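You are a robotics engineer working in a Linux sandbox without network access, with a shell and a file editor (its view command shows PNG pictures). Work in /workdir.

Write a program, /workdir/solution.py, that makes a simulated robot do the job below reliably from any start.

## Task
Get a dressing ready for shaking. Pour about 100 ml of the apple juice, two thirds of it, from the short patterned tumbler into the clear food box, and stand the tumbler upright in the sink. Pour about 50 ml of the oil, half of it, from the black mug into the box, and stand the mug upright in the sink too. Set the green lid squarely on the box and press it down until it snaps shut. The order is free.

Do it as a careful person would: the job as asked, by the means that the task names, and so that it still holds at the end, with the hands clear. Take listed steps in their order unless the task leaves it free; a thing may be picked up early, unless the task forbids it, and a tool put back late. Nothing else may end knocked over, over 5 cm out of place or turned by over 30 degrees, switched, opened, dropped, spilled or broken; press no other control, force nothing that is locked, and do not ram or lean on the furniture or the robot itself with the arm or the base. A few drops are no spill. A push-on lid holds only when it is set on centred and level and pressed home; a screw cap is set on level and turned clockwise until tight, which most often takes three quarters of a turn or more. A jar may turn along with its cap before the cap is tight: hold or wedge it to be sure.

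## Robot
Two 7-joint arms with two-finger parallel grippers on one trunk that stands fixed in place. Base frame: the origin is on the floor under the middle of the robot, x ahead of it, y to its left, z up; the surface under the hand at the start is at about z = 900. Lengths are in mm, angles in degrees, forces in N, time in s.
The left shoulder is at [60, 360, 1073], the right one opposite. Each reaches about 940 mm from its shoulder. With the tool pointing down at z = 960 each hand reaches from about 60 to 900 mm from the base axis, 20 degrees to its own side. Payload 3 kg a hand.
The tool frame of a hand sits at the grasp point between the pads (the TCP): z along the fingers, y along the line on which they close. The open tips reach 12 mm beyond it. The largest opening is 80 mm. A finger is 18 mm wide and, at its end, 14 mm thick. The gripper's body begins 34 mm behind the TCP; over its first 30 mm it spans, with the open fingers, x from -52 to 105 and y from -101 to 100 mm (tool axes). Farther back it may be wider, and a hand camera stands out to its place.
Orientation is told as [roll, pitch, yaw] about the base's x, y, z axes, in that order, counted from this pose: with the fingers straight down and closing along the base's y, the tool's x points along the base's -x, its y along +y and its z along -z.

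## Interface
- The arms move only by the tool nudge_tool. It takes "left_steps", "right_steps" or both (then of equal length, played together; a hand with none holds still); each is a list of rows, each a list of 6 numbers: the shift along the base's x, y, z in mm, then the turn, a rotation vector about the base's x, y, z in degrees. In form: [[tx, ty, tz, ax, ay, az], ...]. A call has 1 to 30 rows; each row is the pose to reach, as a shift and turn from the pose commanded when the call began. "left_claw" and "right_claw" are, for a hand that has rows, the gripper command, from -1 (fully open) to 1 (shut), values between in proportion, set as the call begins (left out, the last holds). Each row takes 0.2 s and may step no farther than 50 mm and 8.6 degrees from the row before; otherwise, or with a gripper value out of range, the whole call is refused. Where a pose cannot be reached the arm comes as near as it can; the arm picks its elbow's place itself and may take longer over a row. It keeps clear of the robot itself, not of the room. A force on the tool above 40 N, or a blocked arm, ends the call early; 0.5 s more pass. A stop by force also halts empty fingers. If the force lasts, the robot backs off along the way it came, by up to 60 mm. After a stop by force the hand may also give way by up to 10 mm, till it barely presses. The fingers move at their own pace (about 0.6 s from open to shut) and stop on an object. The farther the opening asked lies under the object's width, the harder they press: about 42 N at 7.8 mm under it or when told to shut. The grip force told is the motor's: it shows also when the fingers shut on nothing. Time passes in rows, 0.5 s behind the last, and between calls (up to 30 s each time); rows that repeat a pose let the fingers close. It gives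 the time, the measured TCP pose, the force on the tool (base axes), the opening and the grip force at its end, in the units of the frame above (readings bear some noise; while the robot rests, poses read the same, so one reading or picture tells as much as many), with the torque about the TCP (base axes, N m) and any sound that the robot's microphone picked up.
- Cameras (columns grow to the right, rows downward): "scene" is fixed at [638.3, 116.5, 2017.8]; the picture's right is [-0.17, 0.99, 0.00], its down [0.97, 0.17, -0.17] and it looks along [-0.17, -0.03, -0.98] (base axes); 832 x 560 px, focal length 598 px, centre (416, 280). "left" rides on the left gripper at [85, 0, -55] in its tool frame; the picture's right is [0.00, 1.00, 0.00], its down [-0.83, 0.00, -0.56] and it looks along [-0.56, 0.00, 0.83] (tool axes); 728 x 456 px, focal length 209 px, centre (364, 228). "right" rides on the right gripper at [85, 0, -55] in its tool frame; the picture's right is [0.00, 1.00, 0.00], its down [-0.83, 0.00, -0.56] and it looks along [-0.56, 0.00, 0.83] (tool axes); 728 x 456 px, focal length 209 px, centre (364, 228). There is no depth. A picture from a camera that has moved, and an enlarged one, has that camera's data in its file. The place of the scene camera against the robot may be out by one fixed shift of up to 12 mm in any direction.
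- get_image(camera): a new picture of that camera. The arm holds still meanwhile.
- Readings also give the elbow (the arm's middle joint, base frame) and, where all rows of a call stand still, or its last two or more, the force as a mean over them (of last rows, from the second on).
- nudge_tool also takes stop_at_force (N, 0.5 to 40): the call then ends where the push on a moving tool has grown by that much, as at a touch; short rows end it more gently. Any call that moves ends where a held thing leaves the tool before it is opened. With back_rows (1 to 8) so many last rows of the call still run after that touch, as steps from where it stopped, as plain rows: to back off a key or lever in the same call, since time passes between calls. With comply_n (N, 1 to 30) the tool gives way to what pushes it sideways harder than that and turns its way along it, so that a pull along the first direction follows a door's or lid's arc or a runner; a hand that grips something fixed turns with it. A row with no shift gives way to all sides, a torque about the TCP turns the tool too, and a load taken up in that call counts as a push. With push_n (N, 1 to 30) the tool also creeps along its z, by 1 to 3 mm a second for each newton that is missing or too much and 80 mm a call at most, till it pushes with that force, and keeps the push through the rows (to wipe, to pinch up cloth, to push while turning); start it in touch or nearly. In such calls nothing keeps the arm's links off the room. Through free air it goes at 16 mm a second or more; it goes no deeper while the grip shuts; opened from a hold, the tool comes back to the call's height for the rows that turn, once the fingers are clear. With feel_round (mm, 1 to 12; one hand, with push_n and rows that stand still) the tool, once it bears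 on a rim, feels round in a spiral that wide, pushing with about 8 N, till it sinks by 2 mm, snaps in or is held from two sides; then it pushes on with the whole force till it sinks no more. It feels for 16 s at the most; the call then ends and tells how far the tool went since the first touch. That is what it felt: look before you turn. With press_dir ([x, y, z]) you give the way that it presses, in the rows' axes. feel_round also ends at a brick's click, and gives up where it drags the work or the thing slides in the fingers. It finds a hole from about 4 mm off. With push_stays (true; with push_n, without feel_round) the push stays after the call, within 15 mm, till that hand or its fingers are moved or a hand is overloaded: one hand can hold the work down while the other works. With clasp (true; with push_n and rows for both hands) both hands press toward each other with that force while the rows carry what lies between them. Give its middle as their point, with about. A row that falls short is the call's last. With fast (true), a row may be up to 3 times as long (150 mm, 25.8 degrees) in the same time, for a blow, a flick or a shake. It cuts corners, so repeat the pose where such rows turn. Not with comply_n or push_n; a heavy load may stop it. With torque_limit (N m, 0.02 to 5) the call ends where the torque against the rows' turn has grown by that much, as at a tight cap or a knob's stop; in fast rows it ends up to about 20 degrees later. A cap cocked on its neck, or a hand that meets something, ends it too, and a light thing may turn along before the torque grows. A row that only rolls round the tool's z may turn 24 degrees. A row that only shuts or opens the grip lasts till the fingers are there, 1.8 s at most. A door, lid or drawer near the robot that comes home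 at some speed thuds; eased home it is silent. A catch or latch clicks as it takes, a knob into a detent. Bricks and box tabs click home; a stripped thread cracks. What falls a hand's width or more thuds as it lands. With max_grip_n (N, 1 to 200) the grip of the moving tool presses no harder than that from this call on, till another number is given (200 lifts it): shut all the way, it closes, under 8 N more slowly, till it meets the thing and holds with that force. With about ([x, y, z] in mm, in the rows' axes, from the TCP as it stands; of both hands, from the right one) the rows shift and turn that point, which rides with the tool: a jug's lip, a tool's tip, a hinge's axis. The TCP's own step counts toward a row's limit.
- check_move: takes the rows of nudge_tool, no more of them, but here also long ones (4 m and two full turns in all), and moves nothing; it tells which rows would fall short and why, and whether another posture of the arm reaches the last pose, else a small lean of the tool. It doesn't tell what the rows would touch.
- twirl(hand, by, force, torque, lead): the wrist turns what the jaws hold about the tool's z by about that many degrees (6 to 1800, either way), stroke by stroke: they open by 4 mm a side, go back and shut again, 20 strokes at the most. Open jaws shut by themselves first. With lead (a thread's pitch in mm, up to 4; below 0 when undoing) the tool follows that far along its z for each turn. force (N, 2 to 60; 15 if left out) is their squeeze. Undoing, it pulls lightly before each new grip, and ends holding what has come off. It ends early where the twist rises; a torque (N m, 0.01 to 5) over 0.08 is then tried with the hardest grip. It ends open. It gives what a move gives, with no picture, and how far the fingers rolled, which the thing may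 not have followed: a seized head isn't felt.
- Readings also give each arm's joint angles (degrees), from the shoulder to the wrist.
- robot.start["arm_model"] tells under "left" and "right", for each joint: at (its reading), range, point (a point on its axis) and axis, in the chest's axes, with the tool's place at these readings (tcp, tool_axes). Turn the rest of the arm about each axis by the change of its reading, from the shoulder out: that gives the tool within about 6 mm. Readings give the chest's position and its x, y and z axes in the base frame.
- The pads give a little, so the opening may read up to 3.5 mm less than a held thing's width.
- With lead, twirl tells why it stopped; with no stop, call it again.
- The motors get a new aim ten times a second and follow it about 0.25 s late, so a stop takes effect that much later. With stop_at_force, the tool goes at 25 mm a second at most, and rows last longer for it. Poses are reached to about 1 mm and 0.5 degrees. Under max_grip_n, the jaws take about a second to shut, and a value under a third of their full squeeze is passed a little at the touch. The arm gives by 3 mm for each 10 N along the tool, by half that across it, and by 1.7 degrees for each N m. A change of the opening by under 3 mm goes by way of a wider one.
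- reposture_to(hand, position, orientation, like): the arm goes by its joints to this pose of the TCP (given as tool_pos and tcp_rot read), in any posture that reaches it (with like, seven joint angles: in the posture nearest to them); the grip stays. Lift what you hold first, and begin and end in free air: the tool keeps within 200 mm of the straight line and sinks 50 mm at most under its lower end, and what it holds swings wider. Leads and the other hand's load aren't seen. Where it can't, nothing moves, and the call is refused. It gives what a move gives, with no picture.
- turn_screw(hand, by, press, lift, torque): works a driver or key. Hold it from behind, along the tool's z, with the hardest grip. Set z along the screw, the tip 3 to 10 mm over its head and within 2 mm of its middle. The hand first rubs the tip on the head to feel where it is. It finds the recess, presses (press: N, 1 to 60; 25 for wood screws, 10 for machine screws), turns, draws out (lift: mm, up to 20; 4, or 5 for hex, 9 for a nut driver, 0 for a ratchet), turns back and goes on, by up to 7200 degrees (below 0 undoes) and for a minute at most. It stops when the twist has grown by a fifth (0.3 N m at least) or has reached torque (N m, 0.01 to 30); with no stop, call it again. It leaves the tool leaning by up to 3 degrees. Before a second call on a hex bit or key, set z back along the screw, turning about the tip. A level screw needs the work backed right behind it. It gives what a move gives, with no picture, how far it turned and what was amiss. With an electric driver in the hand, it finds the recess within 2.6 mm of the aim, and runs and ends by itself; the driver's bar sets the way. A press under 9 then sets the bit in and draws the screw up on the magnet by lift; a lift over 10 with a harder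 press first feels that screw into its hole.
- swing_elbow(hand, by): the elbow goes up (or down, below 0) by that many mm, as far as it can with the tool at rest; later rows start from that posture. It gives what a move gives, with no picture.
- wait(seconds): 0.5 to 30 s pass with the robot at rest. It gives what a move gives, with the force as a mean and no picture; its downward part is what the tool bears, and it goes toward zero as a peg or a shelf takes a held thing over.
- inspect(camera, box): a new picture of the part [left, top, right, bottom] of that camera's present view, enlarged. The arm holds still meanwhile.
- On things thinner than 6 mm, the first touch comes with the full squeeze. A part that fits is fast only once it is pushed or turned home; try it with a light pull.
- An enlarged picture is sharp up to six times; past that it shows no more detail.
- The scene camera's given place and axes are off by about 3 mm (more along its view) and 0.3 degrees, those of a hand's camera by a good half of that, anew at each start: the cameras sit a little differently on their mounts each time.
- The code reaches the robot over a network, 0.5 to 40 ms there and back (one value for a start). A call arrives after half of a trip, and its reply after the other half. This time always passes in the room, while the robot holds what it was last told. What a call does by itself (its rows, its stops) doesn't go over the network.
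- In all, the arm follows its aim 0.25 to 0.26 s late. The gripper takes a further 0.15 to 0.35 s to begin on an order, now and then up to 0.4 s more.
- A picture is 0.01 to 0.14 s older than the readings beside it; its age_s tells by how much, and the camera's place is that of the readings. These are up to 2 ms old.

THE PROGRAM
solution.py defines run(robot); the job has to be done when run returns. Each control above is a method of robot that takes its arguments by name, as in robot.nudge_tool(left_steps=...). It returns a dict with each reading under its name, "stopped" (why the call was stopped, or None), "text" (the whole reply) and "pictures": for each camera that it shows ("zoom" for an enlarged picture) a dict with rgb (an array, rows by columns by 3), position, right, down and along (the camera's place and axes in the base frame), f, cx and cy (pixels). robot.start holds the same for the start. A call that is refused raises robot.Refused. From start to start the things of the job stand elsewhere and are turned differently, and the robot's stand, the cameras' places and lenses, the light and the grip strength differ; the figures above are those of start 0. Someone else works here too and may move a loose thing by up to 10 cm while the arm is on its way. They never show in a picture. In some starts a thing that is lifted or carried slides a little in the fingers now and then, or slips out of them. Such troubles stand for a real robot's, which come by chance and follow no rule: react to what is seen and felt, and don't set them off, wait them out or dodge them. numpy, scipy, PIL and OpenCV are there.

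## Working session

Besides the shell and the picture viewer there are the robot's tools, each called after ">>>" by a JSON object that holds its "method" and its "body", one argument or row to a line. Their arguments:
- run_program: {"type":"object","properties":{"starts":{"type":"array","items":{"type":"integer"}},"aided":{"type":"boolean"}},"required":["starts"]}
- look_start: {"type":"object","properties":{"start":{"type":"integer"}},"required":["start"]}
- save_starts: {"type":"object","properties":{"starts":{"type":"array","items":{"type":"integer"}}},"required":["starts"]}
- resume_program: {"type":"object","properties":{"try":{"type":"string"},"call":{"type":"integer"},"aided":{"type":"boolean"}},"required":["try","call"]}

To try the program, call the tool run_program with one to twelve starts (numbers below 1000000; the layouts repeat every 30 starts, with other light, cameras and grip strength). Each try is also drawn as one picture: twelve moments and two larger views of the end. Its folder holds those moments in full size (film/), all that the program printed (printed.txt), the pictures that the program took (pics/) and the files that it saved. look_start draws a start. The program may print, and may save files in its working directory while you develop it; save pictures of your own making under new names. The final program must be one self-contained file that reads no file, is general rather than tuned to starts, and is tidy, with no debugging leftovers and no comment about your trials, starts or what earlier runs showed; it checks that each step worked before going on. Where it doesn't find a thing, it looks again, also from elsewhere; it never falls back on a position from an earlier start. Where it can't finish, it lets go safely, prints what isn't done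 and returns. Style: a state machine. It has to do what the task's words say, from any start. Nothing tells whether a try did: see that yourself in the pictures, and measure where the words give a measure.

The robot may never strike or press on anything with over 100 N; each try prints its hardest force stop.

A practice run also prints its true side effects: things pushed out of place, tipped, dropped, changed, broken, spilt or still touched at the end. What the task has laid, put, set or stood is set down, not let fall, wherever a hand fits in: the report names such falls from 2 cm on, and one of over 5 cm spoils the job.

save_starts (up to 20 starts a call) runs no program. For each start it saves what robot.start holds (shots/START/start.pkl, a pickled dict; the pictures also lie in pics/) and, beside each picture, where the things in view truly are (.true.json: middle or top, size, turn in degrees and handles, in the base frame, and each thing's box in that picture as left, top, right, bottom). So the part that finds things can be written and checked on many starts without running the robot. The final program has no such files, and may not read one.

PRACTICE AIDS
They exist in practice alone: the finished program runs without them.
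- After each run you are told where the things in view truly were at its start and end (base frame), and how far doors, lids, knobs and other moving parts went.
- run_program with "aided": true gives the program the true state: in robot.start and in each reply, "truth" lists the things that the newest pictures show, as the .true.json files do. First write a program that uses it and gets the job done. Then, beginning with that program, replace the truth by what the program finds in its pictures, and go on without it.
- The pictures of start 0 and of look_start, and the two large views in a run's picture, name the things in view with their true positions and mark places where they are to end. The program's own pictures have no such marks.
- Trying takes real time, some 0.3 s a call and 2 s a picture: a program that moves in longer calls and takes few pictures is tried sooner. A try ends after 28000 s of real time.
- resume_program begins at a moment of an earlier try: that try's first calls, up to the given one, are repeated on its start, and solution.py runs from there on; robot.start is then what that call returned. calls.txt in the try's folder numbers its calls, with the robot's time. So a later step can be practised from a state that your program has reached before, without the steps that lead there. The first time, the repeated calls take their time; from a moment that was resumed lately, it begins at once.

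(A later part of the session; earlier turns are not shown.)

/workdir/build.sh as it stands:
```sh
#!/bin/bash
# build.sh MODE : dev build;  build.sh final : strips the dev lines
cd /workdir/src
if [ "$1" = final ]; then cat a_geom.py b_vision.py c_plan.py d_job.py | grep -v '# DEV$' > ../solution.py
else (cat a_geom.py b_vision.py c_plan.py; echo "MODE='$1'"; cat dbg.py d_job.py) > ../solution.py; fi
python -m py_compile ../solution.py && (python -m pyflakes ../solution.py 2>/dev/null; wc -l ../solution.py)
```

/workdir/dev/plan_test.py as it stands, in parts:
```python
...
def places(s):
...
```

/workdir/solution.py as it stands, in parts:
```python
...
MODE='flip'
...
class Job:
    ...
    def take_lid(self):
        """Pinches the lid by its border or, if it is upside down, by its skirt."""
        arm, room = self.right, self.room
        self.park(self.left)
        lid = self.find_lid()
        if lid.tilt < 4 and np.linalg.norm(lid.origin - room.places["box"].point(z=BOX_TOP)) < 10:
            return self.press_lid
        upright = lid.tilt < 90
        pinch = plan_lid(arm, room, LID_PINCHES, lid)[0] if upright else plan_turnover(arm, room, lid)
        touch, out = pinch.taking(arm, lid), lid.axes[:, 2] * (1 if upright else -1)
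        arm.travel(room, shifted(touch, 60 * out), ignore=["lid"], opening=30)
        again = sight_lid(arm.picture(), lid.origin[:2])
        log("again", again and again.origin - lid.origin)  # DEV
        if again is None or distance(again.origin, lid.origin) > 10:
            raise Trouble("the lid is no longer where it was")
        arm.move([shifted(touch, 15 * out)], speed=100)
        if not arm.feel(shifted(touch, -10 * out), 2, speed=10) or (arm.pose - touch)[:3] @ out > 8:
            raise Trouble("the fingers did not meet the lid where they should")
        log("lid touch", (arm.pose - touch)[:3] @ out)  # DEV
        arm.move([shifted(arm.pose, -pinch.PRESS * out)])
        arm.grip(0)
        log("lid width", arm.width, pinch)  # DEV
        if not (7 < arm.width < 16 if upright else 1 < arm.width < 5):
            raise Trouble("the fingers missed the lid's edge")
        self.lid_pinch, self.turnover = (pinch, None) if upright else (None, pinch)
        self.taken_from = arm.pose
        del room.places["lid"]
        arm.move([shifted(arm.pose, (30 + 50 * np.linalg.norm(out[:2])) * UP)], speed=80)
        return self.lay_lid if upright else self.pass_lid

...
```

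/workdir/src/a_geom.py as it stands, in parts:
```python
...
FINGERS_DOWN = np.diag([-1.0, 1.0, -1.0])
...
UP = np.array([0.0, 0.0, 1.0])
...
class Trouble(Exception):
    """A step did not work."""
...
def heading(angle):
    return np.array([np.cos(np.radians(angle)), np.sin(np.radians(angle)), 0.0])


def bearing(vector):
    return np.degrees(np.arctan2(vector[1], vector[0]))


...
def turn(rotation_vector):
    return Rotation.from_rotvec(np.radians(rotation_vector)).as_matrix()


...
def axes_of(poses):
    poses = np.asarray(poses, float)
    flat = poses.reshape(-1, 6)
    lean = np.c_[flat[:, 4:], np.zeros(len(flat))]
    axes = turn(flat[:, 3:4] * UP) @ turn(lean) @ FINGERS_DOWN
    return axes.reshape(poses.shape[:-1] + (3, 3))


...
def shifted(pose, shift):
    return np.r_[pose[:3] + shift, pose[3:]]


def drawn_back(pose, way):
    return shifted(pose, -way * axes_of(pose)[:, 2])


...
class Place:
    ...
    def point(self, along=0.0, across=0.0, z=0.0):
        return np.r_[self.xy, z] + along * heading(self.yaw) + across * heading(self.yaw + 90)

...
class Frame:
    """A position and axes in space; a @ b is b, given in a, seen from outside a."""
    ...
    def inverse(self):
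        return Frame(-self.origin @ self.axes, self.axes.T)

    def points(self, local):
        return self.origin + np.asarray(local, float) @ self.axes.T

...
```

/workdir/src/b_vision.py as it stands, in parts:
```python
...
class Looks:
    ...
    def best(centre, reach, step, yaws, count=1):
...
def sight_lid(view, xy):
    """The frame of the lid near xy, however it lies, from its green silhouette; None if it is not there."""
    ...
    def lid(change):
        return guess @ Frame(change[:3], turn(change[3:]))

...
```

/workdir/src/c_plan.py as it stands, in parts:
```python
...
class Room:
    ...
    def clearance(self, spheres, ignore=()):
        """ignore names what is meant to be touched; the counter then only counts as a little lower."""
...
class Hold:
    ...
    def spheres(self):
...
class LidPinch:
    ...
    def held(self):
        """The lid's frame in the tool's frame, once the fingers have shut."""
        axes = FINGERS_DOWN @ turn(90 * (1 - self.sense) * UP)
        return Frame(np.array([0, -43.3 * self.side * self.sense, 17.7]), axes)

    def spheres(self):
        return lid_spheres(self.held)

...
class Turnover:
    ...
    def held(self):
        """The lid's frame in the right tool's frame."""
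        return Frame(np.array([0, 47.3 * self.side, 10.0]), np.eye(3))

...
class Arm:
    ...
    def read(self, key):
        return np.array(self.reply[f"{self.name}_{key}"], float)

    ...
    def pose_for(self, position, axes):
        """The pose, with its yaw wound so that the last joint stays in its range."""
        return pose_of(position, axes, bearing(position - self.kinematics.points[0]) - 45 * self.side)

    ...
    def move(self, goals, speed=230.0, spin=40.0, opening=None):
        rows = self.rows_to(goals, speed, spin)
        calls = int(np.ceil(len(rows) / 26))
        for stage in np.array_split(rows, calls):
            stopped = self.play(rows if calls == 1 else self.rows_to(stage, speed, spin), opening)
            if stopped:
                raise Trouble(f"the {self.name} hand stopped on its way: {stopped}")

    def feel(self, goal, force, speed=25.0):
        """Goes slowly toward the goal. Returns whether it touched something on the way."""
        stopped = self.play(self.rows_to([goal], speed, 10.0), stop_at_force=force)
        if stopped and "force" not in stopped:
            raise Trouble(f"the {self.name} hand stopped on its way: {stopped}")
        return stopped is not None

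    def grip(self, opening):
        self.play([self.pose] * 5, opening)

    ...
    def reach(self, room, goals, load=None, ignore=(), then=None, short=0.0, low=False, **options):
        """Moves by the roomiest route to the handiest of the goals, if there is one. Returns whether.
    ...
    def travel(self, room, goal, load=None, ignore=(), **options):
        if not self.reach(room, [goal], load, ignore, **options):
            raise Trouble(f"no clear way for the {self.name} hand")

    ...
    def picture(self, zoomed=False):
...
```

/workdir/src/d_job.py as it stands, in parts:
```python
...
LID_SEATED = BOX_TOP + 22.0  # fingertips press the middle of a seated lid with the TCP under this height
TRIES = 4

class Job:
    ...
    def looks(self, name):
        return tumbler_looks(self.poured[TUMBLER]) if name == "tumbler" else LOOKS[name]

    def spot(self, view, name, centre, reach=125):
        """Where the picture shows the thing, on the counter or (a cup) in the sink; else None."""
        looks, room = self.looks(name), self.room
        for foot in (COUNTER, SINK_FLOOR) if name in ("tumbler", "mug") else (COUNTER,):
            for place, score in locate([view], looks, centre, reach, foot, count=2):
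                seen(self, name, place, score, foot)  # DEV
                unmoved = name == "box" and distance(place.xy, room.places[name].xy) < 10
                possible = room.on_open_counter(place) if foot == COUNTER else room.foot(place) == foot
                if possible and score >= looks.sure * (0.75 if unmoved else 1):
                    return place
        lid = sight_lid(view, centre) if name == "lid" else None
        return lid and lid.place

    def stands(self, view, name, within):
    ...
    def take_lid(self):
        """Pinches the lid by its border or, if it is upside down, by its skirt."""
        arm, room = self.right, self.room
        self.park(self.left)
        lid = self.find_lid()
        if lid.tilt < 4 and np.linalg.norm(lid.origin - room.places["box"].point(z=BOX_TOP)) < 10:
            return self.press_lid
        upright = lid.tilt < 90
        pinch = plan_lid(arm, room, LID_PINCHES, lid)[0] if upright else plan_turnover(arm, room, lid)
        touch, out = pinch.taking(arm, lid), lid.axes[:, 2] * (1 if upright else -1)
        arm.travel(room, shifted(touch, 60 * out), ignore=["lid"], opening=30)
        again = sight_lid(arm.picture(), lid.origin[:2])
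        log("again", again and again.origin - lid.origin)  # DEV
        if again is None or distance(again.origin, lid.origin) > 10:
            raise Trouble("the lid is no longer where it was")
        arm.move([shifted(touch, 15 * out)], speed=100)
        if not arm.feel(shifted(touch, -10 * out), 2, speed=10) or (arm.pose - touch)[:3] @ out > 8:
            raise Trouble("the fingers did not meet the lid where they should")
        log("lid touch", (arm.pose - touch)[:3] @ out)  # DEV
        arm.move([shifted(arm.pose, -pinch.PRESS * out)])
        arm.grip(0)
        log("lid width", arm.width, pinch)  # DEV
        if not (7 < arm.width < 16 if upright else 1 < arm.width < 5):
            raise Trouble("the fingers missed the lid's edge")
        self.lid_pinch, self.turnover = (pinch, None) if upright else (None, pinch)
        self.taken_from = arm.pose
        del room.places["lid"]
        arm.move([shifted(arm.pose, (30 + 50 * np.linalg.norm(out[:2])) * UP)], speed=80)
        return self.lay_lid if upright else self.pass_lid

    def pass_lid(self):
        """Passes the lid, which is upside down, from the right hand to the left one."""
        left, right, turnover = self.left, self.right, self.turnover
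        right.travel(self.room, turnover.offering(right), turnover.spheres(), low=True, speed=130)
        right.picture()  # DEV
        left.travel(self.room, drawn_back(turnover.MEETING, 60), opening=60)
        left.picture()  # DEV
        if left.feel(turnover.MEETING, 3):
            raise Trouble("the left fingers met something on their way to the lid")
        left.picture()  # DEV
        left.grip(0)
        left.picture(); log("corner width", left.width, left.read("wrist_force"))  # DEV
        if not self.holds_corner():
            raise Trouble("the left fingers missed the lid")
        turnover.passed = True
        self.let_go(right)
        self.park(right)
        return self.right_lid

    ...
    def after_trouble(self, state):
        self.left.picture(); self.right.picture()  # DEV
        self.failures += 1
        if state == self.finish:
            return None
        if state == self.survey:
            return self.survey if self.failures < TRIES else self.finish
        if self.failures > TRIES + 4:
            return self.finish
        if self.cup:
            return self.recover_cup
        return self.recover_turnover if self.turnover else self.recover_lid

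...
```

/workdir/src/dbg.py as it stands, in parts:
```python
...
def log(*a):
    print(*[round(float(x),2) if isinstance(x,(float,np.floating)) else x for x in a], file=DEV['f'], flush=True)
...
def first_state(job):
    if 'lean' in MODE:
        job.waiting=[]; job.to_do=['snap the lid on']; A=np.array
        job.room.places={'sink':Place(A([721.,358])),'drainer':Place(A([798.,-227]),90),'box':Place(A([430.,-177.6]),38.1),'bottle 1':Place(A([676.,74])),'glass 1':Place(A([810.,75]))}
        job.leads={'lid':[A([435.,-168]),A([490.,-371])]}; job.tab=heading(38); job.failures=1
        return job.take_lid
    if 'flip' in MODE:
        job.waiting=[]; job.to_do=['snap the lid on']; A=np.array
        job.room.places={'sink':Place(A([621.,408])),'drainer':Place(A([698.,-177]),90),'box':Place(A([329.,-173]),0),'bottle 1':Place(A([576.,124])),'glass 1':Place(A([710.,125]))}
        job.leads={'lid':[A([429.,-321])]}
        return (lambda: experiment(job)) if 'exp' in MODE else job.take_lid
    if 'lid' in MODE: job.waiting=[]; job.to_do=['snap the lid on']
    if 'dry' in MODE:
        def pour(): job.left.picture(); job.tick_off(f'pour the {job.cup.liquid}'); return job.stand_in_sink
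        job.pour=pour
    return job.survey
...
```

View /workdir/runs/039_start14/film.png

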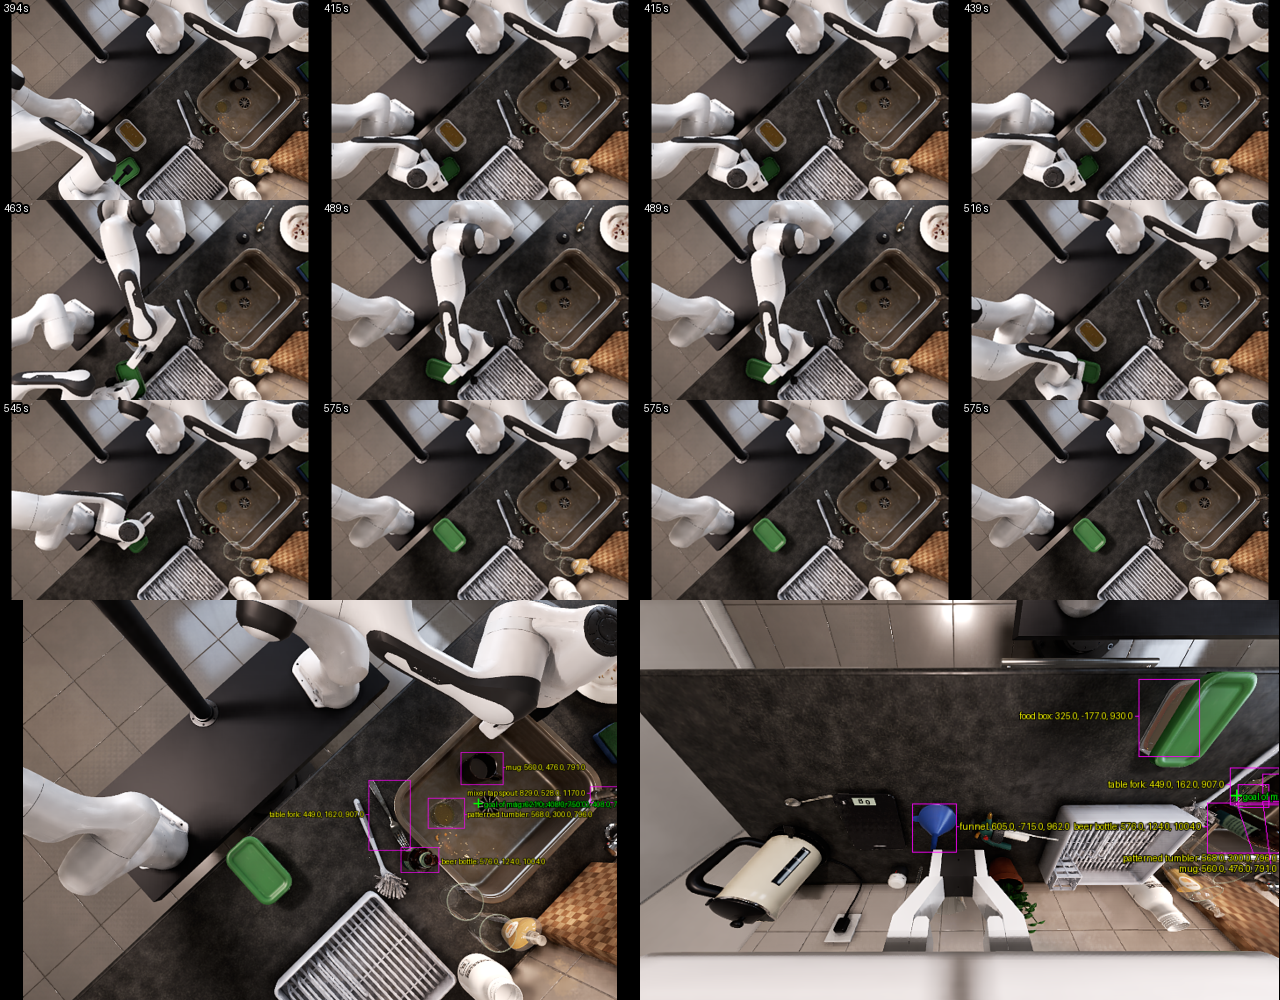

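```bash
cd /workdir; grep -l "left the tool" runs/*/log.txt runs/*/printed.txt 2>/dev/null | sort | uniq; for f in $(grep -l "left the tool" runs/*/log.txt); do echo "## $f"; grep -B6 "left the tool" $f | grep -E "left the tool|width|^==" | cut -c1-170; done; for r in 031 032 033 034 035; do echo "#### $r"; grep -E "inhand|^==|width" runs/${r}_*/log.txt | cut -c1-190 | head -24; done
```

```text
runs/005_start0/printed.txt
runs/006_start0/printed.txt
runs/015_start4/log.txt
runs/016_start4/printed.txt
runs/018_start14/log.txt
runs/018_start17/log.txt
runs/028_start9/log.txt
runs/028_start9/printed.txt
runs/029_start17/log.txt
runs/029_start17/printed.txt
runs/030_start14/log.txt
runs/030_start14/printed.txt
runs/031_start14/log.txt
runs/031_start14/printed.txt
runs/036_start33/log.txt
runs/036_start33/printed.txt
runs/036_start41/log.txt
runs/036_start41/printed.txt
runs/037_start33/log.txt
runs/037_start33/printed.txt
runs/039_start14/log.txt
runs/039_start14/printed.txt
## runs/015_start4/log.txt
width 4.5
  NOTE t 274.8 [] stopped in row 1 (left hand): the held thing left the tool; the comman [ 690.3  103.3 1119.3]
TROUBLE the left hand stopped on its way: stopped in row 1 (left hand): the held thing left the tool; the commanded pose is now the measured one
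## runs/018_start14/log.txt
width 5.9
  NOTE t 23.5 [] stopped in row 8 (left hand): the held thing left the tool; the comman [ 615.5   68.3 1099. ]
TROUBLE the left hand stopped on its way: stopped in row 8 (left hand): the held thing left the tool; the commanded pose is now the measured one
## runs/018_start17/log.txt
lid width 10.9 [0.3 0.  5.3]
  NOTE t 125.8 ['heard: thud'] stopped in row 9 (right hand): the held thing left the tool; the comma [ 444.5 -146.8 1039.1]
TROUBLE the right hand stopped on its way: stopped in row 9 (right hand): the held thing left the tool; the commanded pose is now the measured one
## runs/028_start9/log.txt
lid width 11.0 LidPinch(side=-1, sense=1)
== lay_lid 382.3
  NOTE t 384.7 [] stopped in row 9 (right hand): the held thing left the tool; the commanded pose is now the [ 411.6 -325.3 1062.4]
## runs/029_start17/log.txt
== aim 30.2
  NOTE t 33.0 [] stopped in row 9 (left hand): the held thing left the tool; the commanded pose is now the  [ 662.9   43.4 1107.1]
## runs/030_start14/log.txt
lid width 11.3 LidPinch(side=-1, sense=-1)
== lay_lid 388.2
  NOTE t 390.6 ['heard: thud'] stopped in row 9 (right hand): the held thing left the tool; the commanded pose is now the [ 429.  -321.2 1109.2]
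## runs/031_start14/log.txt
lid width 2.6 LidPinch(side=1, sense=1)
== pass_lid 415.6
  NOTE t 422.6 [] stopped in row 14 (right hand): the held thing left the tool; the commanded pose is now th [ 521.3 -161.5 1170.1]
## runs/036_start33/log.txt
lid width 10.6 LidPinch(side=1, sense=1)
== lay_lid 454.5
  NOTE t 459.6 [] stopped in row 6 (right hand): the held thing left the tool; the commanded pose is now the [ 435.3 -168.  1046.3]
## runs/036_start41/log.txt
== aim 30.9
  NOTE t 33.5 [] stopped in row 7 (left hand): the held thing left the tool; the commanded pose is now the  [ 713.6   73.4 1111.5]
## runs/037_start33/log.txt
lid width 10.6 LidPinch(side=1, sense=1)
== lay_lid 479.4
  NOTE t 482.1 ['heard: thud'] stopped in row 9 (right hand): the held thing left the tool; the commanded pose is now the [ 490.8 -216.7 1045.4]
## runs/039_start14/log.txt
lid width 2.2 Turnover(pinch=LidPinch(side=1, sense=1), end=1, passed=False)
== pass_lid 414.6
  NOTE t 415.4 [] stopped in row 1 (right hand): the held thing left the tool; the commanded pose is now the [ 391.5 -330.6  948.4]
lid width 10.9 LidPinch(side=-1, sense=1)
== lay_lid 515.6
  NOTE t 518.3 [] stopped in row 11 (right hand): the held thing left the tool; the commanded pose is now th [ 401.7 -228.9 1036.7]
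#### 031
== take_lid 395.4
lid width 2.6 LidPinch(side=1, sense=1)
== pass_lid 415.6
== recover_turnover 422.6
== recover_lid 439.9
== take_lid 444.8
== recover_lid 453.0
== take_lid 457.8
== recover_lid 459.6
== take_lid 464.9
== recover_lid 466.2
== take_lid 471.4
== recover_lid 473.2
== finish 478.7
#### 032
== <lambda> 395.4
gripped t 411.6 inhand [ -0.3 -47.   10.9] tilt 180 w 2.2 f 24.5 z 919.0 [-1.8  1.2  4.5]
lifted t 413.0 inhand [ -0.1 -47.3  10.4] tilt 180 w 2.2 f 25.6 z 929.6 [-0.4  0.2 -0.8]
held t 416.5 inhand [ -0.1 -47.2  10.3] tilt 180 w 2.2 f 24.6 z 929.5 [ 0.6 -1.  -0.4]
held t 420.1 inhand [ -0.1 -47.2  11.3] tilt 180 w 2.2 f 25.3 z 929.5 [ 0.6 -0.1 -1. ]
held t 423.6 inhand [ -0.1 -47.2  11.3] tilt 180 w 2.2 f 25.1 z 929.5 [ 0.3 -0.5  0.1]
gripped t 437.4 inhand [ -0.6 -47.2  11.3] tilt 180 w 2.7 f 7.9 z 919.0 [ 0.4 -0.8  2.8]
lifted t 438.8 inhand [ -0.6 -47.4  11. ] tilt 180 w 2.7 f 8.2 z 929.7 [ 0.1 -0.6  0.1]
held t 442.3 inhand [ -0.4 -47.3  11. ] tilt 180 w 2.7 f 7.9 z 929.7 [1.  0.3 0.2]
held t 445.9 inhand [ -0.4 -47.3  11. ] tilt 180 w 2.7 f 8.0 z 929.7 [-0.2  0.1 -0.7]
held t 449.4 inhand [ -0.4 -47.3  11. ] tilt 180 w 2.7 f 7.6 z 929.7 [-0.5 -0.5 -0.6]
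gripped t 462.8 inhand [ -0.8 -47.    7.5] tilt 180 w 3.0 f 11.3 z 920.8 [-0.6  0.4  0.5]
lifted t 464.1 inhand [ -0.9 -46.9  11.5] tilt 175 w 2.3 f 10.5 z 931.9 [0.  0.2 0.5]
held t 467.7 inhand [ -0.7 -47.1  12.1] tilt 174 w 2.3 f 10.8 z 931.6 [ 0.   0.7 -0.2]
held t 471.2 inhand [ -0.7 -47.1  12.1] tilt 174 w 2.3 f 11.0 z 931.6 [ 0.2  0.  -0.4]
held t 474.7 inhand [ -0.7 -47.1  12.1] tilt 174 w 2.3 f 10.6 z 931.6 [0.1 0.5 0.4]
gripped t 489.6 inhand [  0.3 -47.6  11.5] tilt 176 w 2.5 f 7.1 z 918.4 [-2.7  0.   7.4]
lifted t 490.9 inhand [ -0.1 -47.6  11.5] tilt 175 w 3.0 f 6.6 z 929.3 [-0.5  0.2 -0.7]
held t 494.5 inhand [ -0.1 -47.6  11.5] tilt 175 w 3.0 f 6.7 z 929.3 [-0.3  0.6  0.1]
held t 498.0 inhand [ -0.1 -47.6  11.4] tilt 175 w 3.0 f 6.8 z 929.2 [-0.1 -0.5 -0.8]
held t 501.6 inhand [ -0.1 -47.6  11.5] tilt 175 w 3.0 f 6.8 z 929.3 [ 0.4 -1.4 -0.6]
gripped t 515.1 inhand [ -0.4 -46.8  10.9] tilt 180 w 2.6 f 14.5 z 918.8 [0.9 0.3 2.2]
lifted t 516.4 inhand [  0.2 -47.7  10. ] tilt 180 w 2.6 f 14.9 z 929.0 [ 0.2  0.8 -0.5]
held t 520.0 inhand [  0.3 -47.5  10. ] tilt 180 w 2.6 f 14.6 z 929.0 [ 0.3  0.6 -1.1]
#### 033
== <lambda> 395.4
lid width 2.2 LidPinch(side=1, sense=1)
lifted t 415.6 inhand [ -5.  -47.1  11.3] tilt 176 w 2.2 f 24.4 z 949.8 [ 0.1 -0.1  0.7]
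held t 419.1 inhand [ -5.9 -47.6  11.6] tilt 176 w 2.2 f 25.2 z 949.1 [-0.3 -0.3 -0.5]
held t 422.7 inhand [ -5.9 -47.6  11.6] tilt 176 w 2.2 f 24.7 z 949.1 [ 0.7  1.7 -1.1]
out t 424.8 inhand [ -5.4 -47.7  13.6] tilt 176 w 2.2 f 24.6 z 950.1 [ 0.  -0.1 -0.2]
back t 427.0 inhand [ -4.8 -47.   16.4] tilt 176 w 1.7 f 25.7 z 948.8 [-0.3  0.1 -0.1]
out t 429.1 inhand [ -4.9 -47.2  16.6] tilt 176 w 1.7 f 24.7 z 949.0 [0. 0. 0.]
back t 431.2 inhand [ -4.8 -47.7  16.2] tilt 176 w 1.7 f 25.1 z 948.7 [0.3 0.2 0.1]
out t 433.4 inhand [ -4.8 -46.9  16.8] tilt 176 w 1.7 f 25.0 z 950.2 [-0.7  1.1 -0.8]
back t 435.5 inhand [ -4.9 -47.4  16.1] tilt 176 w 1.7 f 24.7 z 948.6 [-0.5 -0.1 -0.5]
out t 437.7 inhand [ -5.2 -47.5  16.1] tilt 176 w 1.7 f 24.6 z 948.5 [ 0.4  0.9 -0.4]
back t 439.8 inhand [ -5.4 -47.1  16.3] tilt 176 w 1.7 f 25.0 z 949.7 [ 0.4 -0.5 -0.5]
out t 441.9 inhand [ -5.4 -47.1  16.5] tilt 176 w 1.7 f 24.8 z 948.9 [ 0.2 -0.7 -0.8]
back t 444.1 inhand [ -5.2 -47.1  15.9] tilt 176 w 1.7 f 24.6 z 950.2 [ 0.2 -0.7  0.6]
#### 034
== take_lid 395.4
== recover_lid 417.3
== take_lid 422.9
== recover_lid 440.7
== take_lid 446.1
lid width 2.3 LidPinch(side=-1, sense=-1)
== pass_lid 461.2
corner width 16.4 [-0.2  1.4 -0.5]
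== right_lid 483.6
== recover_lid 505.4
== take_lid 509.7
== recover_lid 519.9
== take_lid 525.6
== recover_lid 533.9
== finish 539.7
#### 035
== take_lid 395.4
lid width 2.2 LidPinch(side=1, sense=1)
== pass_lid 415.6
corner width 16.3 [-0.1  1.5 -0.7]
== right_lid 438.1
== take_lid 458.3
lid width 10.7 LidPinch(side=1, sense=1)
== lay_lid 481.5
== seat_lid 493.4
== press_lid 504.1
== finish 512.8
```

```bash
cd /workdir; python - <<'E'
p='src/d_job.py'; s=open(p).read()
s=s.replace('''            return self.press_lid
        upright = lid.tilt < 90
''','''            return self.press_lid
        if abs(lid.tilt - 90) < 35:
            self.draw_flat(lid)
            raise Trouble("the lid stood on its edge")
        upright = lid.tilt < 90
''')
s=s.replace('''    def pass_lid(self):
''','''    def draw_flat(self, lid):
        """Draws the top of a lid that stands on its edge away from the box, till it lies down."""
        arm = self.right
        away = heading(bearing(lid.axes[:, 2]))
        away *= np.sign(away[:2] @ (lid.origin[:2] - self.room.places["box"].xy))
        top = max(lid.points([(0, 50, 0), (0, -50, 0), (86, 0, 0), (-86, 0, 0)]), key=lambda point: point[2])
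        behind = [arm.pose_for(top - 35 * away - 5 * UP, axes_of([0, 0, 0, bearing(way), 0, 0]))
                  for way in (away, -away)]
        if arm.reach(self.room, behind, ignore=["lid"], short=50, opening=0):
            if not arm.feel(shifted(arm.pose, -50 * UP), 2):
                arm.feel(shifted(arm.pose, 90 * away), 3)
                self.leads["lid"] = [(lid.origin + 50 * away)[:2]]

    def pass_lid(self):
''')
open(p,'w').write(s)
E
cut -c1-160 runs/037_start33/calls.txt | sed -n '92,125p'; cut -c1-170 runs/037_start33/log.txt | grep -v "^travel"
```

```text
92 461.6 s nudge_tool
93 463.1 s nudge_tool
94 464.2 s nudge_tool
95 466.1 s nudge_tool
96 466.1 s inspect
97 468.0 s nudge_tool
98 468.0 s inspect
99 471.1 s nudge_tool
100 471.1 s get_image
101 472.8 s nudge_tool
102 475.1 s nudge_tool
103 476.2 s nudge_tool
104 478.1 s nudge_tool
105 479.4 s nudge_tool
106 482.1 s nudge_tool
107 482.1 s get_image
108 482.1 s get_image
109 484.1 s nudge_tool
110 485.6 s nudge_tool
111 486.7 s nudge_tool
112 488.5 s nudge_tool
113 488.5 s inspect
114 492.7 s nudge_tool
115 492.7 s get_image
116 493.0 s get_image
117 493.0 s get_image
118 494.9 s nudge_tool
119 496.4 s nudge_tool
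120 497.9 s nudge_tool
121 502.4 s nudge_tool
122 502.4 s inspect
123 503.3 s get_image
124 503.4 s get_image
125 505.5 s nudge_tool
== take_lid 464.2
   seen 1 lid [ 489.7 -237.9] 47.5 score 0.3 900.0 err (array([  8.7, -14.9,   1.5]), 45)
   seen 1 lid [ 524.9 -203.1] 42.5 score 0.2 900.0 err (array([43.9, 19.9, -3.5]), 45)
   seen 2 lid [ 478.6 -223.4] 46.0 score 0.49 900.0 err (array([-2.4, -0.4,  0. ]), 45)
   seen 2 lid [ 482.6 -221.9] 45.99 score 45.2 934.75 err (array([ 1.6,  1.1, -0. ]), 45)
lidplan [ -3.3  -4.4  -7.1  -7.1 -10.4 -12.2 -14.1 -14.1] (LidPinch(side=1, sense=1), Place(xy=array([ 430. , -177.6]), yaw=38.1)) [ 61.5   6.7   9.2 107.3 148.   89.2  9
again [-0.2  3.   2.3]
lid touch 2.57
lid width 10.6 LidPinch(side=1, sense=1)
== lay_lid 479.4
lidplan [-0.3 -1.4] (LidPinch(side=1, sense=1), Place(xy=array([ 430. , -177.6]), yaw=38.1)) [ 29.6  25.3  29.6 107.1 148.   89.2  96.6  70. ] [45.8 45.5 45.8 35.8 28.4 2
  NOTE t 482.1 ['heard: thud'] stopped in row 9 (right hand): the held thing left the tool; the commanded pose is now the [ 490.8 -216.7 1045.4]
   moved food box [ 427. -178.  930.] -> [ 425. -177.  930.] 39.0 tilt 0
== recover_lid 482.1
== take_lid 486.7
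   seen 6 lid [ 508.4 -215.2] 41.0 score 0.26 900.0 err (array([36.4, -7.2,  1. ]), 90)
   seen 6 lid [ 477.2 -240.8] 39.0 score 0.25 900.0 err (array([  5.2, -32.8,  -1. ]), 90)
   seen 6 lid [ 468.4 -205.1] 39.55 score 79.07 949.6 err (array([-3.6,  2.9, -0.5]), 90)
lidplan [-34.9 -48.7 -36.  -36.  -14.5 -28.5 -15.2 -16.1] (LidPinch(side=-1, sense=1), Place(xy=array([ 430. , -177.6]), yaw=38.1)) [ -1.2 -32.5 -29.8  87.6 148.   89.2  
again [ 27.6 -23.5  10.6]
== recover_lid 492.7
== take_lid 497.9
   seen 10 lid [ 515.8 -220.3] 41.0 score 0.25 900.0 err (array([ 43.8, -12.3,   1. ]), 90)
   seen 10 lid [ 475.3 -243.2] 40.0 score 0.24 900.0 err (array([  3.3, -35.2,   0. ]), 90)
   seen 10 lid [ 471.8 -205.5] 39.67 score 88.32 942.68 err (array([-0.2,  2.5, -0.3]), 90)
lidplan [ -50.8  -71.3  -51.   -51.8  -17.1 -212.6  -17.4  -18.9] (LidPinch(side=-1, sense=1), Place(xy=array([ 430. , -177.6]), yaw=38.1)) [-12.2 -38.5 -38.5  76.4 148. 
== recover_lid 502.4
== take_lid 508.1
   seen 13 lid [ 513.5 -221. ] 40.0 score 0.24 900.0 err (array([ 41.5, -13. ,   0. ]), 90)
   seen 13 lid [ 474.5 -243.6] 40.0 score 0.24 900.0 err (array([  2.5, -35.6,   0. ]), 90)
   seen 13 lid [ 471.6 -205.3] 39.77 score 87.38 942.65 err (array([-0.4,  2.7, -0.2]), 90)
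lidplan [-49.4 -67.6 -49.7 -50.5 -16.9 -66.3 -17.1 -18.7] (LidPinch(side=-1, sense=1), Place(xy=array([ 430. , -177.6]), yaw=38.1)) [-11.2 -38.  -38.   77.4 148.   89.2  
== recover_lid 509.9
== finish 515.6
```

```bash
cd /workdir; python - <<'E'
p='src/d_job.py'; s=open(p).read()
a=s.index('    def draw_flat('); b=s.index('    def pass_lid(')
s=s[:a]+'''    def draw_flat(self, lid):
        """Draws the top of a lid that stands on its edge toward the freer side, till it lies down."""
        arm, room = self.right, self.room
        ways = np.outer((1, -1), heading(bearing(lid.axes[:, 2])))
        away = max(ways, key=lambda way: room.clearance(np.r_[lid.origin + 45 * way, 0][None], ["lid"]))
        top = max(lid.points([(0, 50, 0), (0, -50, 0), (86, 0, 0), (-86, 0, 0)]), key=lambda point: point[2])
        behind = [arm.pose_for(top - 35 * away + 45 * UP, turn(bearing(way) * UP) @ FINGERS_DOWN) for way in ways]
        if arm.reach(room, behind, opening=0) and not arm.feel(shifted(arm.pose, -50 * UP), 2):
            arm.feel(shifted(arm.pose, 90 * away), 3)
            self.leads["lid"] = [(lid.origin + 50 * away)[:2]]

'''+s[b:]
open(p,'w').write(s)
p='src/dbg.py'; s=open(p).read()
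s=s.replace("job.leads={'lid':[A([435.,-168]),A([490.,-371])]}","job.leads={'lid':[A([490.,-216]),A([490.,-371])]}")
open(p,'w').write(s)
E
./build.sh lean
```

```text
1593 ../solution.py
```

>>> {"method": "resume_program", "body": {
  "try": "037_start33",
  "call": 111,
  "aided": true
}}

```text
start 33: the program ran to its end; ended at 535 s after 26 calls; force stops 0; side effects: none; picture: runs/040_start33/film.png
truly, at the start (base frame, mm): patterned tumbler middle [752.0, 9.0, 946.0], turned -78.0 degrees; food box middle [427.0, -178.0, 930.0], turned 38.0 degrees; sink bowl top [721.0, 358.0, 750.0], turned -90.0 degrees; mug middle [384.0, 431.0, 941.0], turned -150.0 degrees; beer bottle middle [676.0, 74.0, 1004.0], turned -90.0 degrees; table fork middle [549.0, 112.0, 907.0], turned -17.0 degrees; lid middle [490.0, -371.0, 913.0], turned -90.0 degrees; dish brush middle [589.0, 25.0, 922.0], turned -24.0 degrees; dish drainer middle [798.0, -227.0, 950.0], turned -90.0 degrees; tall glass middle [810.0, 75.0, 964.0], turned -82.0 degrees
truly, at the end (base frame, mm): patterned tumbler middle [670.0, 252.0, 796.0], turned -155.0 degrees; food box middle [427.0, -181.0, 930.0], turned 37.0 degrees; sink bowl top [721.0, 358.0, 750.0], turned -90.0 degrees; mug middle [641.0, 433.0, 791.0], turned -145.0 degrees; sink plug middle [465.0, 580.0, 913.0], turned -90.0 degrees; spoon middle [475.0, 750.0, 909.0], turned -78.0 degrees
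truly, parts that move: relief valve slides from 0 (shut) to 8 (open) mm: -0 at the start, -0 to -0 on the way, -0 at the end
All done.
```

```bash
cd /workdir; cut -c1-170 runs/040_start33/log.txt | grep -v "^travel"; ls runs/040_start33/*.pkl
```

```text
== take_lid 485.6
   seen 1 lid [ 478.7 -228.5] 41.0 score 0.52 900.0 err (array([-10.3,   2.5,  -2. ]), 40)
   seen 1 lid [ 489.2 -229.7] 43.11 score 39.62 932.42 err (array([0.2, 1.3, 0.1]), 40)
lidplan (LidPinch(side=1, sense=1), Place(xy=array([ 430. , -177.6]), yaw=38.1)) [ 65.   10.7  15.3 110.8 148.   89.2  96.6  70. ] [45.5 41.3 41.7 35.8 28.4 23.7 26.1 38.
again [0.8 1.7 2.2]
lid touch 3.46
lid width 10.9 LidPinch(side=1, sense=1)
== lay_lid 499.9
lidplan (LidPinch(side=1, sense=1), Place(xy=array([ 430. , -177.6]), yaw=38.1)) [ 56.5  55.3  56.5 110.3 148.   89.2  96.6  70. ] [44.9 44.8 44.9 35.8 28.4 23.7 26.1 38.
   seen 3 box [ 429.4 -178.2] 37.5 score 0.46 900.0 err [ 2.4 -0.2 -0.5]
   seen 3 lid [ 519.1 -248.7] 37.19 score 0.95 4.42 err (array([ 2.1,  1.3, -0.8]), 4)
lid set 0.12
   LID-BOX 4 a -4.5 v -4.1 z 968.0 dyaw 0.0 tilt 9 lidyaw -142.0
== seat_lid 511.5
pushed 0.0 False
   moved food box [ 427. -178.  930.] -> [ 427. -181.  930.] 37.0 tilt 0
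   LID-BOX 5 a 0.6 v 0.8 z 961.0 dyaw 0.0 tilt 0 lidyaw -143.0
== press_lid 522.3
  NOTE t 529.6 ['heard: snap'] stopped in row 22 (right hand): the force on the tool changed by as much as was asked; the [ 429.7 -178.2  976.2]
pressed 14 976.2 True
   LID-BOX 6 a 0.0 v 0.0 z 959.0 dyaw 0.0 tilt 0 lidyaw -143.0
== finish 531.1
runs/040_start33/01_take_lid.pkl
runs/040_start33/02_take_lid.pkl
runs/040_start33/03_lay_lid.pkl
runs/040_start33/04_lay_lid.pkl
runs/040_start33/05_seat_lid.pkl
runs/040_start33/06_press_lid.pkl
```

View /workdir/runs/040_start33/film.png

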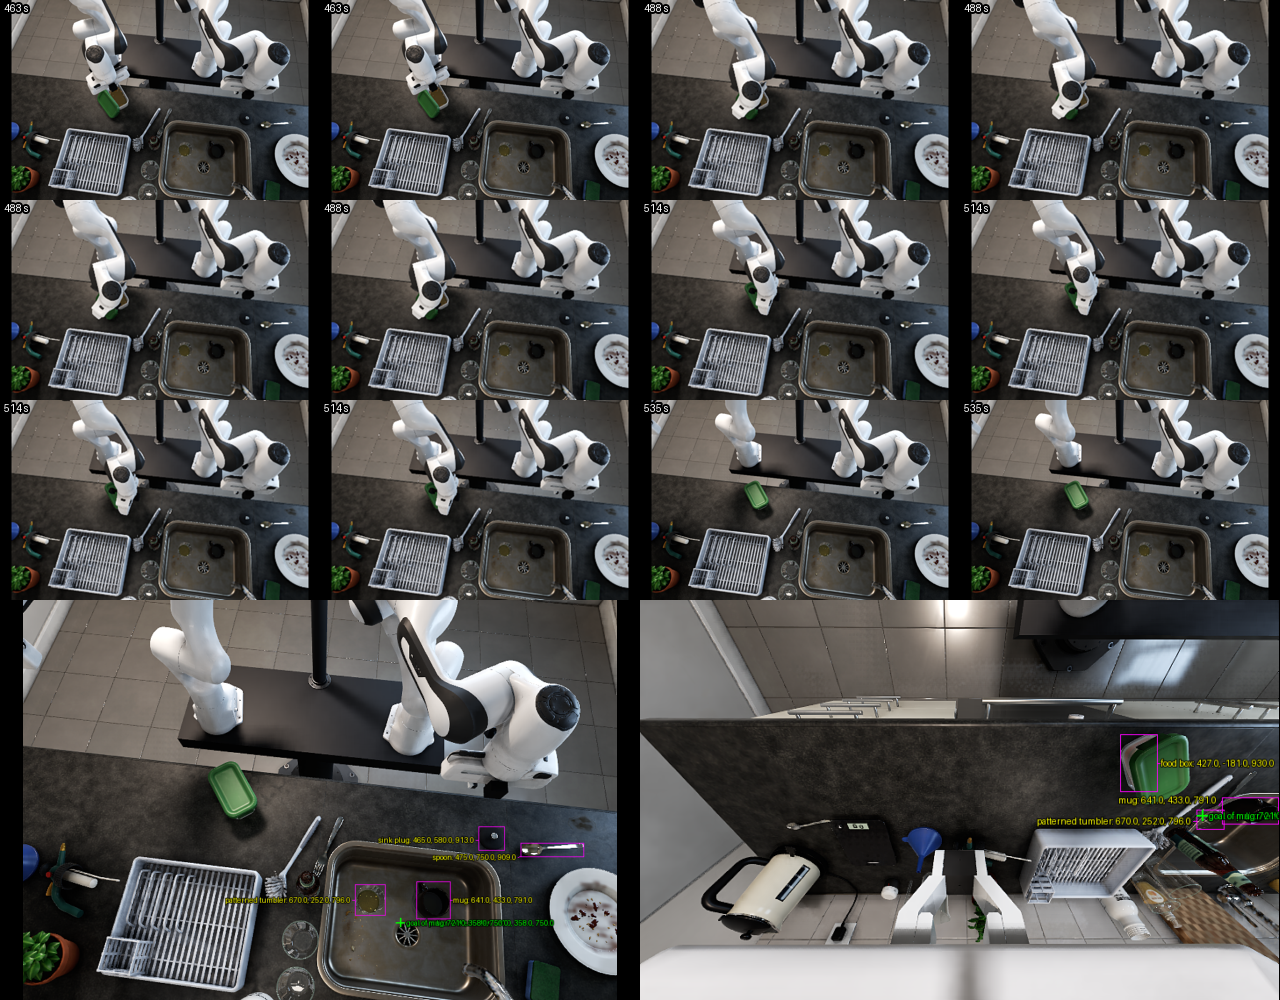

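```bash
cd /workdir; sed -i "s/job.leads={'lid':\[A(\[490.,-216\])/job.leads={'lid':[A([435.,-168])/" src/dbg.py; ./build.sh lean; sed -i 's/(30 + 50 \* np.linalg.norm(out\[:2\])) \* UP/30 * UP/' solution.py; grep -n "30 \* UP" solution.py
```

```text
1593 ../solution.py
1316:        arm.move([*route[:-1], shifted(route[-1], 30 * UP)], speed=150, spin=35)
1379:        arm.move([shifted(arm.pose, 30 * UP)], speed=80)
```

>>> {"method": "resume_program", "body": {
  "try": "036_start33",
  "call": 94,
  "aided": true
}}

```text
start 33: the program ran to its end; ended at 569 s after 72 calls; force stops 0; side effects: none; picture: runs/041_start33/film.png
truly, at the start (base frame, mm): patterned tumbler middle [752.0, 9.0, 946.0], turned -78.0 degrees; food box middle [427.0, -178.0, 930.0], turned 38.0 degrees; sink bowl top [721.0, 358.0, 750.0], turned -90.0 degrees; mug middle [384.0, 431.0, 941.0], turned -150.0 degrees; beer bottle middle [676.0, 74.0, 1004.0], turned -90.0 degrees; table fork middle [549.0, 112.0, 907.0], turned -17.0 degrees; lid middle [490.0, -371.0, 913.0], turned -90.0 degrees; dish brush middle [589.0, 25.0, 922.0], turned -24.0 degrees; dish drainer middle [798.0, -227.0, 950.0], turned -90.0 degrees; tall glass middle [810.0, 75.0, 964.0], turned -82.0 degrees
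truly, at the end (base frame, mm): patterned tumbler middle [670.0, 252.0, 796.0], turned -155.0 degrees; food box middle [425.0, -176.0, 930.0], turned 37.0 degrees; sink bowl top [721.0, 358.0, 750.0], turned -90.0 degrees; mug middle [641.0, 433.0, 791.0], turned -145.0 degrees; sink plug middle [465.0, 580.0, 913.0], turned -90.0 degrees; spoon middle [475.0, 750.0, 909.0], turned -78.0 degrees
truly, parts that move: relief valve slides from 0 (shut) to 8 (open) mm: -0 at the start, -0 to -0 on the way, -0 at the end
lay_lid: the right hand stopped on its way: stopped in row 11 (right hand): the held thing left the tool; the commanded pose is now the measured one
lay_lid: the right hand stopped on its way: stopped in row 7 (right hand): the held thing left the tool; the commanded pose is now the measured one
All done.
```

```bash
cd /workdir; cut -c1-190 runs/041_start33/log.txt | grep -v "^lidplan"; ls runs/041_start33/*.pkl
```

```text
== take_lid 464.2
travel [ 487.9 -137.5 1089.2   30.    -0.    20. ] [125.7 120.5 115.4 115.4] [35.5 36.9 49.3 61.4] 1099.7
   seen 1 lid [ 490.9 -236.8] 48.5 score 0.3 900.0 err (array([  9.9, -13.8,   2.5]), 45)
   seen 1 lid [ 487.7 -197.2] 51.0 score 0.24 900.0 err (array([ 6.7, 25.8,  5. ]), 45)
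travel [ 535.4 -191.8 1089.2   30.    -0.    20. ] [115.4 115.4 115.4 116.5] [61.4 61.6 63.6 64.3] 1089.25
   seen 2 lid [ 478.7 -223.8] 46.0 score 0.49 900.0 err (array([-2.3, -0.8,  0. ]), 45)
   seen 2 lid [ 482.7 -222. ] 45.96 score 45.07 934.93 err (array([ 1.7,  1. , -0. ]), 45)
travel [ 500.1 -238.4 1019.5   45.9   41.1    0.2] [116.5  92.1  66.5  63.2] [64.3 55.2 52.4 52.1] 1089.25
again [-0.5  2.7  2.3]
lid touch 1.88
lid width 10.6 LidPinch(side=1, sense=1)
== lay_lid 479.7
travel [ 491.6 -215.7 1046.    38.1    0.     0. ] [15.4 28.  46.9 60.3] [45.4 40.2 35.8 35.8] 1025.0
   moved food box [ 427. -178.  930.] -> [ 425. -176.  930.] 38.0 tilt 0
   seen 4 box [ 428.5 -175.5] 37.5 score 0.45 900.0 err [ 3.5  0.5 -0.5]
   seen 4 lid [ 517.9 -248.6] 37.32 score 0.95 1.09 err (array([ 2.9,  2.4, -0.7]), 0)
  NOTE t 485.8 [] stopped in row 11 (right hand): the held thing left the tool; the commanded pose is now th [ 403.5 -137.1 1003.4]
   LID-BOX 5 a -5.8 v 18.5 z 967.0 dyaw 4.0 tilt 12 lidyaw -138.0
   LID-BOX 6 a -5.8 v 18.5 z 967.0 dyaw 4.0 tilt 12 lidyaw -138.0
== recover_lid 485.8
== take_lid 490.6
travel [ 456.4 -106.6 1089.2   30.    -0.    20. ] [126.  120.7 115.4 115.4] [33.4 34.8 47.1 58.9] 1100.0
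   LID-BOX 7 a -5.8 v 18.5 z 967.0 dyaw 4.0 tilt 12 lidyaw -138.0
   seen 7 lid [ 469.9 -191.6] 44.5 score 0.53 900.0 err (array([28.9, -4.6,  2.5]), 12)
travel [ 522.7 -161.1 1089.2   30.    -0.    20. ] [115.4 115.4 115.4 115.5] [58.9 59.3 62.5 62.8] 1089.25
   LID-BOX 8 a -5.8 v 18.5 z 967.0 dyaw 4.0 tilt 12 lidyaw -138.0
   seen 8 lid [ 441.9 -159.7] 40.0 score 0.5 900.0 err (array([ 0.9, 27.3, -2. ]), 12)
travel [ 494.7 -129.2 1089.2   30.    -0.    20. ] [115.5 115.4 115.4 115.4] [62.9 63.  63.5 63.5] 1089.25
   LID-BOX 9 a -5.8 v 18.5 z 967.0 dyaw 4.0 tilt 12 lidyaw -138.0
   seen 9 lid [ 433.  -211.5] 42.5 score 0.51 900.0 err (array([ -8. , -24.5,   0.5]), 12)
travel [ 531.6 -193.3 1089.2   30.    -0.    20. ] [115.4 115.4 115.4 116.4] [63.5 63.5 63.8 63.8] 1089.25
   LID-BOX 10 a -5.8 v 18.5 z 967.0 dyaw 4.0 tilt 12 lidyaw -138.0
   seen 10 lid [ 439.7 -150.3] 39.0 score 0.49 900.0 err (array([-1.3, 36.7, -3. ]), 12)
travel [ 492.6 -119.8 1089.2   30.    -0.    20. ] [116.4 115.4 115.4 115.4] [63.8 63.9 63.6 63.6] 1089.25
   LID-BOX 11 a -5.8 v 18.5 z 967.0 dyaw 4.0 tilt 12 lidyaw -138.0
   seen 11 lid [ 451.9 -174.4] 39.0 score 0.51 900.0 err (array([10.9, 12.6, -3. ]), 12)
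   seen 11 lid [ 442.5 -185.7] 42.03 score 12.04 960.86 err (array([1.5, 1.3, 0. ]), 12)
travel [ 428.2 -162.7 1044.5   41.8    7.6    3.3] [115.4  91.6  67.9  67.9] [63.7 47.4 33.3 33.3] 1089.25
   LID-BOX 12 a -5.8 v 18.5 z 967.0 dyaw 4.0 tilt 12 lidyaw -138.0
again [-0.6  0.8  2.3]
lid touch 3.91
lid width 10.8 LidPinch(side=1, sense=1)
== lay_lid 509.5
travel [ 489.7 -214.2 1046.    37.5    0.     0. ] [15.4 25.4 44.7 60.3] [30.  30.8 33.2 35.6] 1025.0
   seen 13 box [ 428.2 -175.5] 37.5 score 0.44 900.0 err [ 3.2  0.5 -0.5]
   seen 13 lid [ 517.  -247.8] 36.72 score 0.97 1.08 err (array([ 2. ,  2.2, -1.3]), 2)
  NOTE t 513.7 [] stopped in row 7 (right hand): the held thing left the tool; the commanded pose is now the [ 423.9 -157.  1048.4]
== recover_lid 513.7
== take_lid 518.4
travel [ 476.8 -126.5 1089.2   30.    -0.    20. ] [125.9 120.6 115.4 115.4] [35.4 36.8 48.8 60.4] 1100.0
   seen 16 lid [ 472.4 -246.6] 43.5 score 0.3 900.0 err (array([  1.4, -27.6,   1.5]), 48)
   seen 16 lid [ 470.3 -199.9] 42.5 score 0.28 900.0 err (array([-0.7, 19.1,  0.5]), 48)
travel [ 525.1 -189.5 1089.2   30.    -0.    20. ] [115.4 115.4 115.4 115.7] [60.4 60.6 62.1 63.9] 1089.25
   seen 17 lid [ 462.3 -226.6] 41.0 score 0.49 900.0 err (array([-8.7, -7.6, -1. ]), 48)
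   seen 17 lid [ 472.5 -218.6] 41.87 score 48.91 936.75 err (array([ 1.5,  0.4, -0.1]), 48)
travel [ 492.4 -240.4 1019.6   41.8   44.9    0.2] [115.7  90.6  64.8  61.5] [63.9 53.5 50.6 50.3] 1089.25
again [-0.7  3.   2.4]
lid touch 1.83
lid width 10.7 LidPinch(side=1, sense=1)
== lay_lid 533.8
travel [ 489.4 -214.2 1046.    37.5    0.     0. ] [11.8 24.3 46.8 60.3] [44.1 39.8 35.6 35.6] 1025.0
   moved food box [ 425. -176.  930.] -> [ 424. -174.  930.] 39.0 tilt 0
   seen 19 box [ 427.3 -173.7] 38.1 score 0.44 900.0 err [ 3.3  0.3 -0.9]
   seen 19 lid [ 515.5 -247.3] 37.05 score 0.95 1.93 err (array([ 2.5,  1.7, -1. ]), 1)
lid set 0.44
   LID-BOX 20 a -5.5 v -2.0 z 969.0 dyaw -1.0 tilt 9 lidyaw -142.0
== seat_lid 545.4
pushed 0.0 False
   moved food box [ 424. -174.  930.] -> [ 425. -176.  930.] 37.0 tilt 0
   LID-BOX 21 a 0.0 v 0.0 z 961.0 dyaw 0.0 tilt 0 lidyaw -143.0
== press_lid 556.0
  NOTE t 563.5 ['heard: snap'] stopped in row 23 (right hand): the force on the tool changed by as much as was asked; the [ 427.7 -172.6  976.3]
pressed 14 976.3 True
   LID-BOX 22 a 0.0 v 0.0 z 959.0 dyaw 0.0 tilt 0 lidyaw -143.0
== finish 565.0
travel [ 330. -640. 1280.    0.    0.    0.] [ 52.5 104.4 222.5 230.2] [26.9 27.3 33.3 57.6] 1065.0
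runs/041_start33/01_take_lid.pkl
runs/041_start33/02_take_lid.pkl
runs/041_start33/03_take_lid.pkl
runs/041_start33/04_lay_lid.pkl
runs/041_start33/05_lay_lid.pkl
runs/041_start33/06_lay_lid.pkl
runs/041_start33/07_take_lid.pkl
runs/041_start33/08_take_lid.pkl
runs/041_start33/09_take_lid.pkl
runs/041_start33/10_take_lid.pkl
runs/041_start33/11_take_lid.pkl
runs/041_start33/12_take_lid.pkl
runs/041_start33/13_lay_lid.pkl
runs/041_start33/14_lay_lid.pkl
runs/041_start33/15_lay_lid.pkl
runs/041_start33/16_take_lid.pkl
runs/041_start33/17_take_lid.pkl
runs/041_start33/18_take_lid.pkl
runs/041_start33/19_lay_lid.pkl
runs/041_start33/20_lay_lid.pkl
runs/041_start33/21_seat_lid.pkl
runs/041_start33/22_press_lid.pkl
```

```bash
cd /workdir; python - <<'E'
p='src/d_job.py'; s=open(p).read()
s=s.replace('''        looks, room = self.looks(name), self.room
        for foot in''','''        looks, room = self.looks(name), self.room
        lid = sight_lid(view, centre) if name == "lid" else None
        if lid:
            return lid.place
        for foot in''')
s=s.replace('''        lid = sight_lid(view, centre) if name == "lid" else None
        return lid and lid.place
''','''        return None
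''')
s=s.replace("TRIES = 4","TRIES = 6")
open(p,'w').write(s)
p='src/dbg.py'; s=open(p).read()
s=s.replace("    if 'dry' in MODE:","""    if 'edge' in MODE:
        def staged():
            del job.lay_lid
            arm,box,pinch=job.right,job.room.places['box'],job.lid_pinch
            out=max((heading(box.yaw+a) for a in (90,-90)),key=lambda v:-v[1]-0.3*v[0])
            z=out*np.sin(np.radians(82))+UP*np.cos(np.radians(82)); best=None
            for sg in (1,-1):
                x=sg*np.cross(UP,out); lid=Frame(box.point(z=966)+64*out,np.c_[x,np.cross(z,x),z]); t=lid@pinch.held.inverse()
                if best is None or t.origin[2]>best.origin[2]: best=t
            goal=arm.pose_for(best.origin,best.axes); log('stage',goal)
            arm.travel(job.room,goal,pinch.spheres(),['counter'],speed=100)
            arm.grip(30); job.lid_pinch=None; arm.picture()
            arm.move([drawn_back(arm.pose,40),shifted(drawn_back(arm.pose,40),120*UP)],speed=60); arm.picture()
            job.leads['lid']=[best.origin[:2]]
            return job.take_lid
        job.lay_lid=staged
    if 'dry' in MODE:""")
open(p,'w').write(s)
E
./build.sh lid_edge
```

```text
1611 ../solution.py
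```

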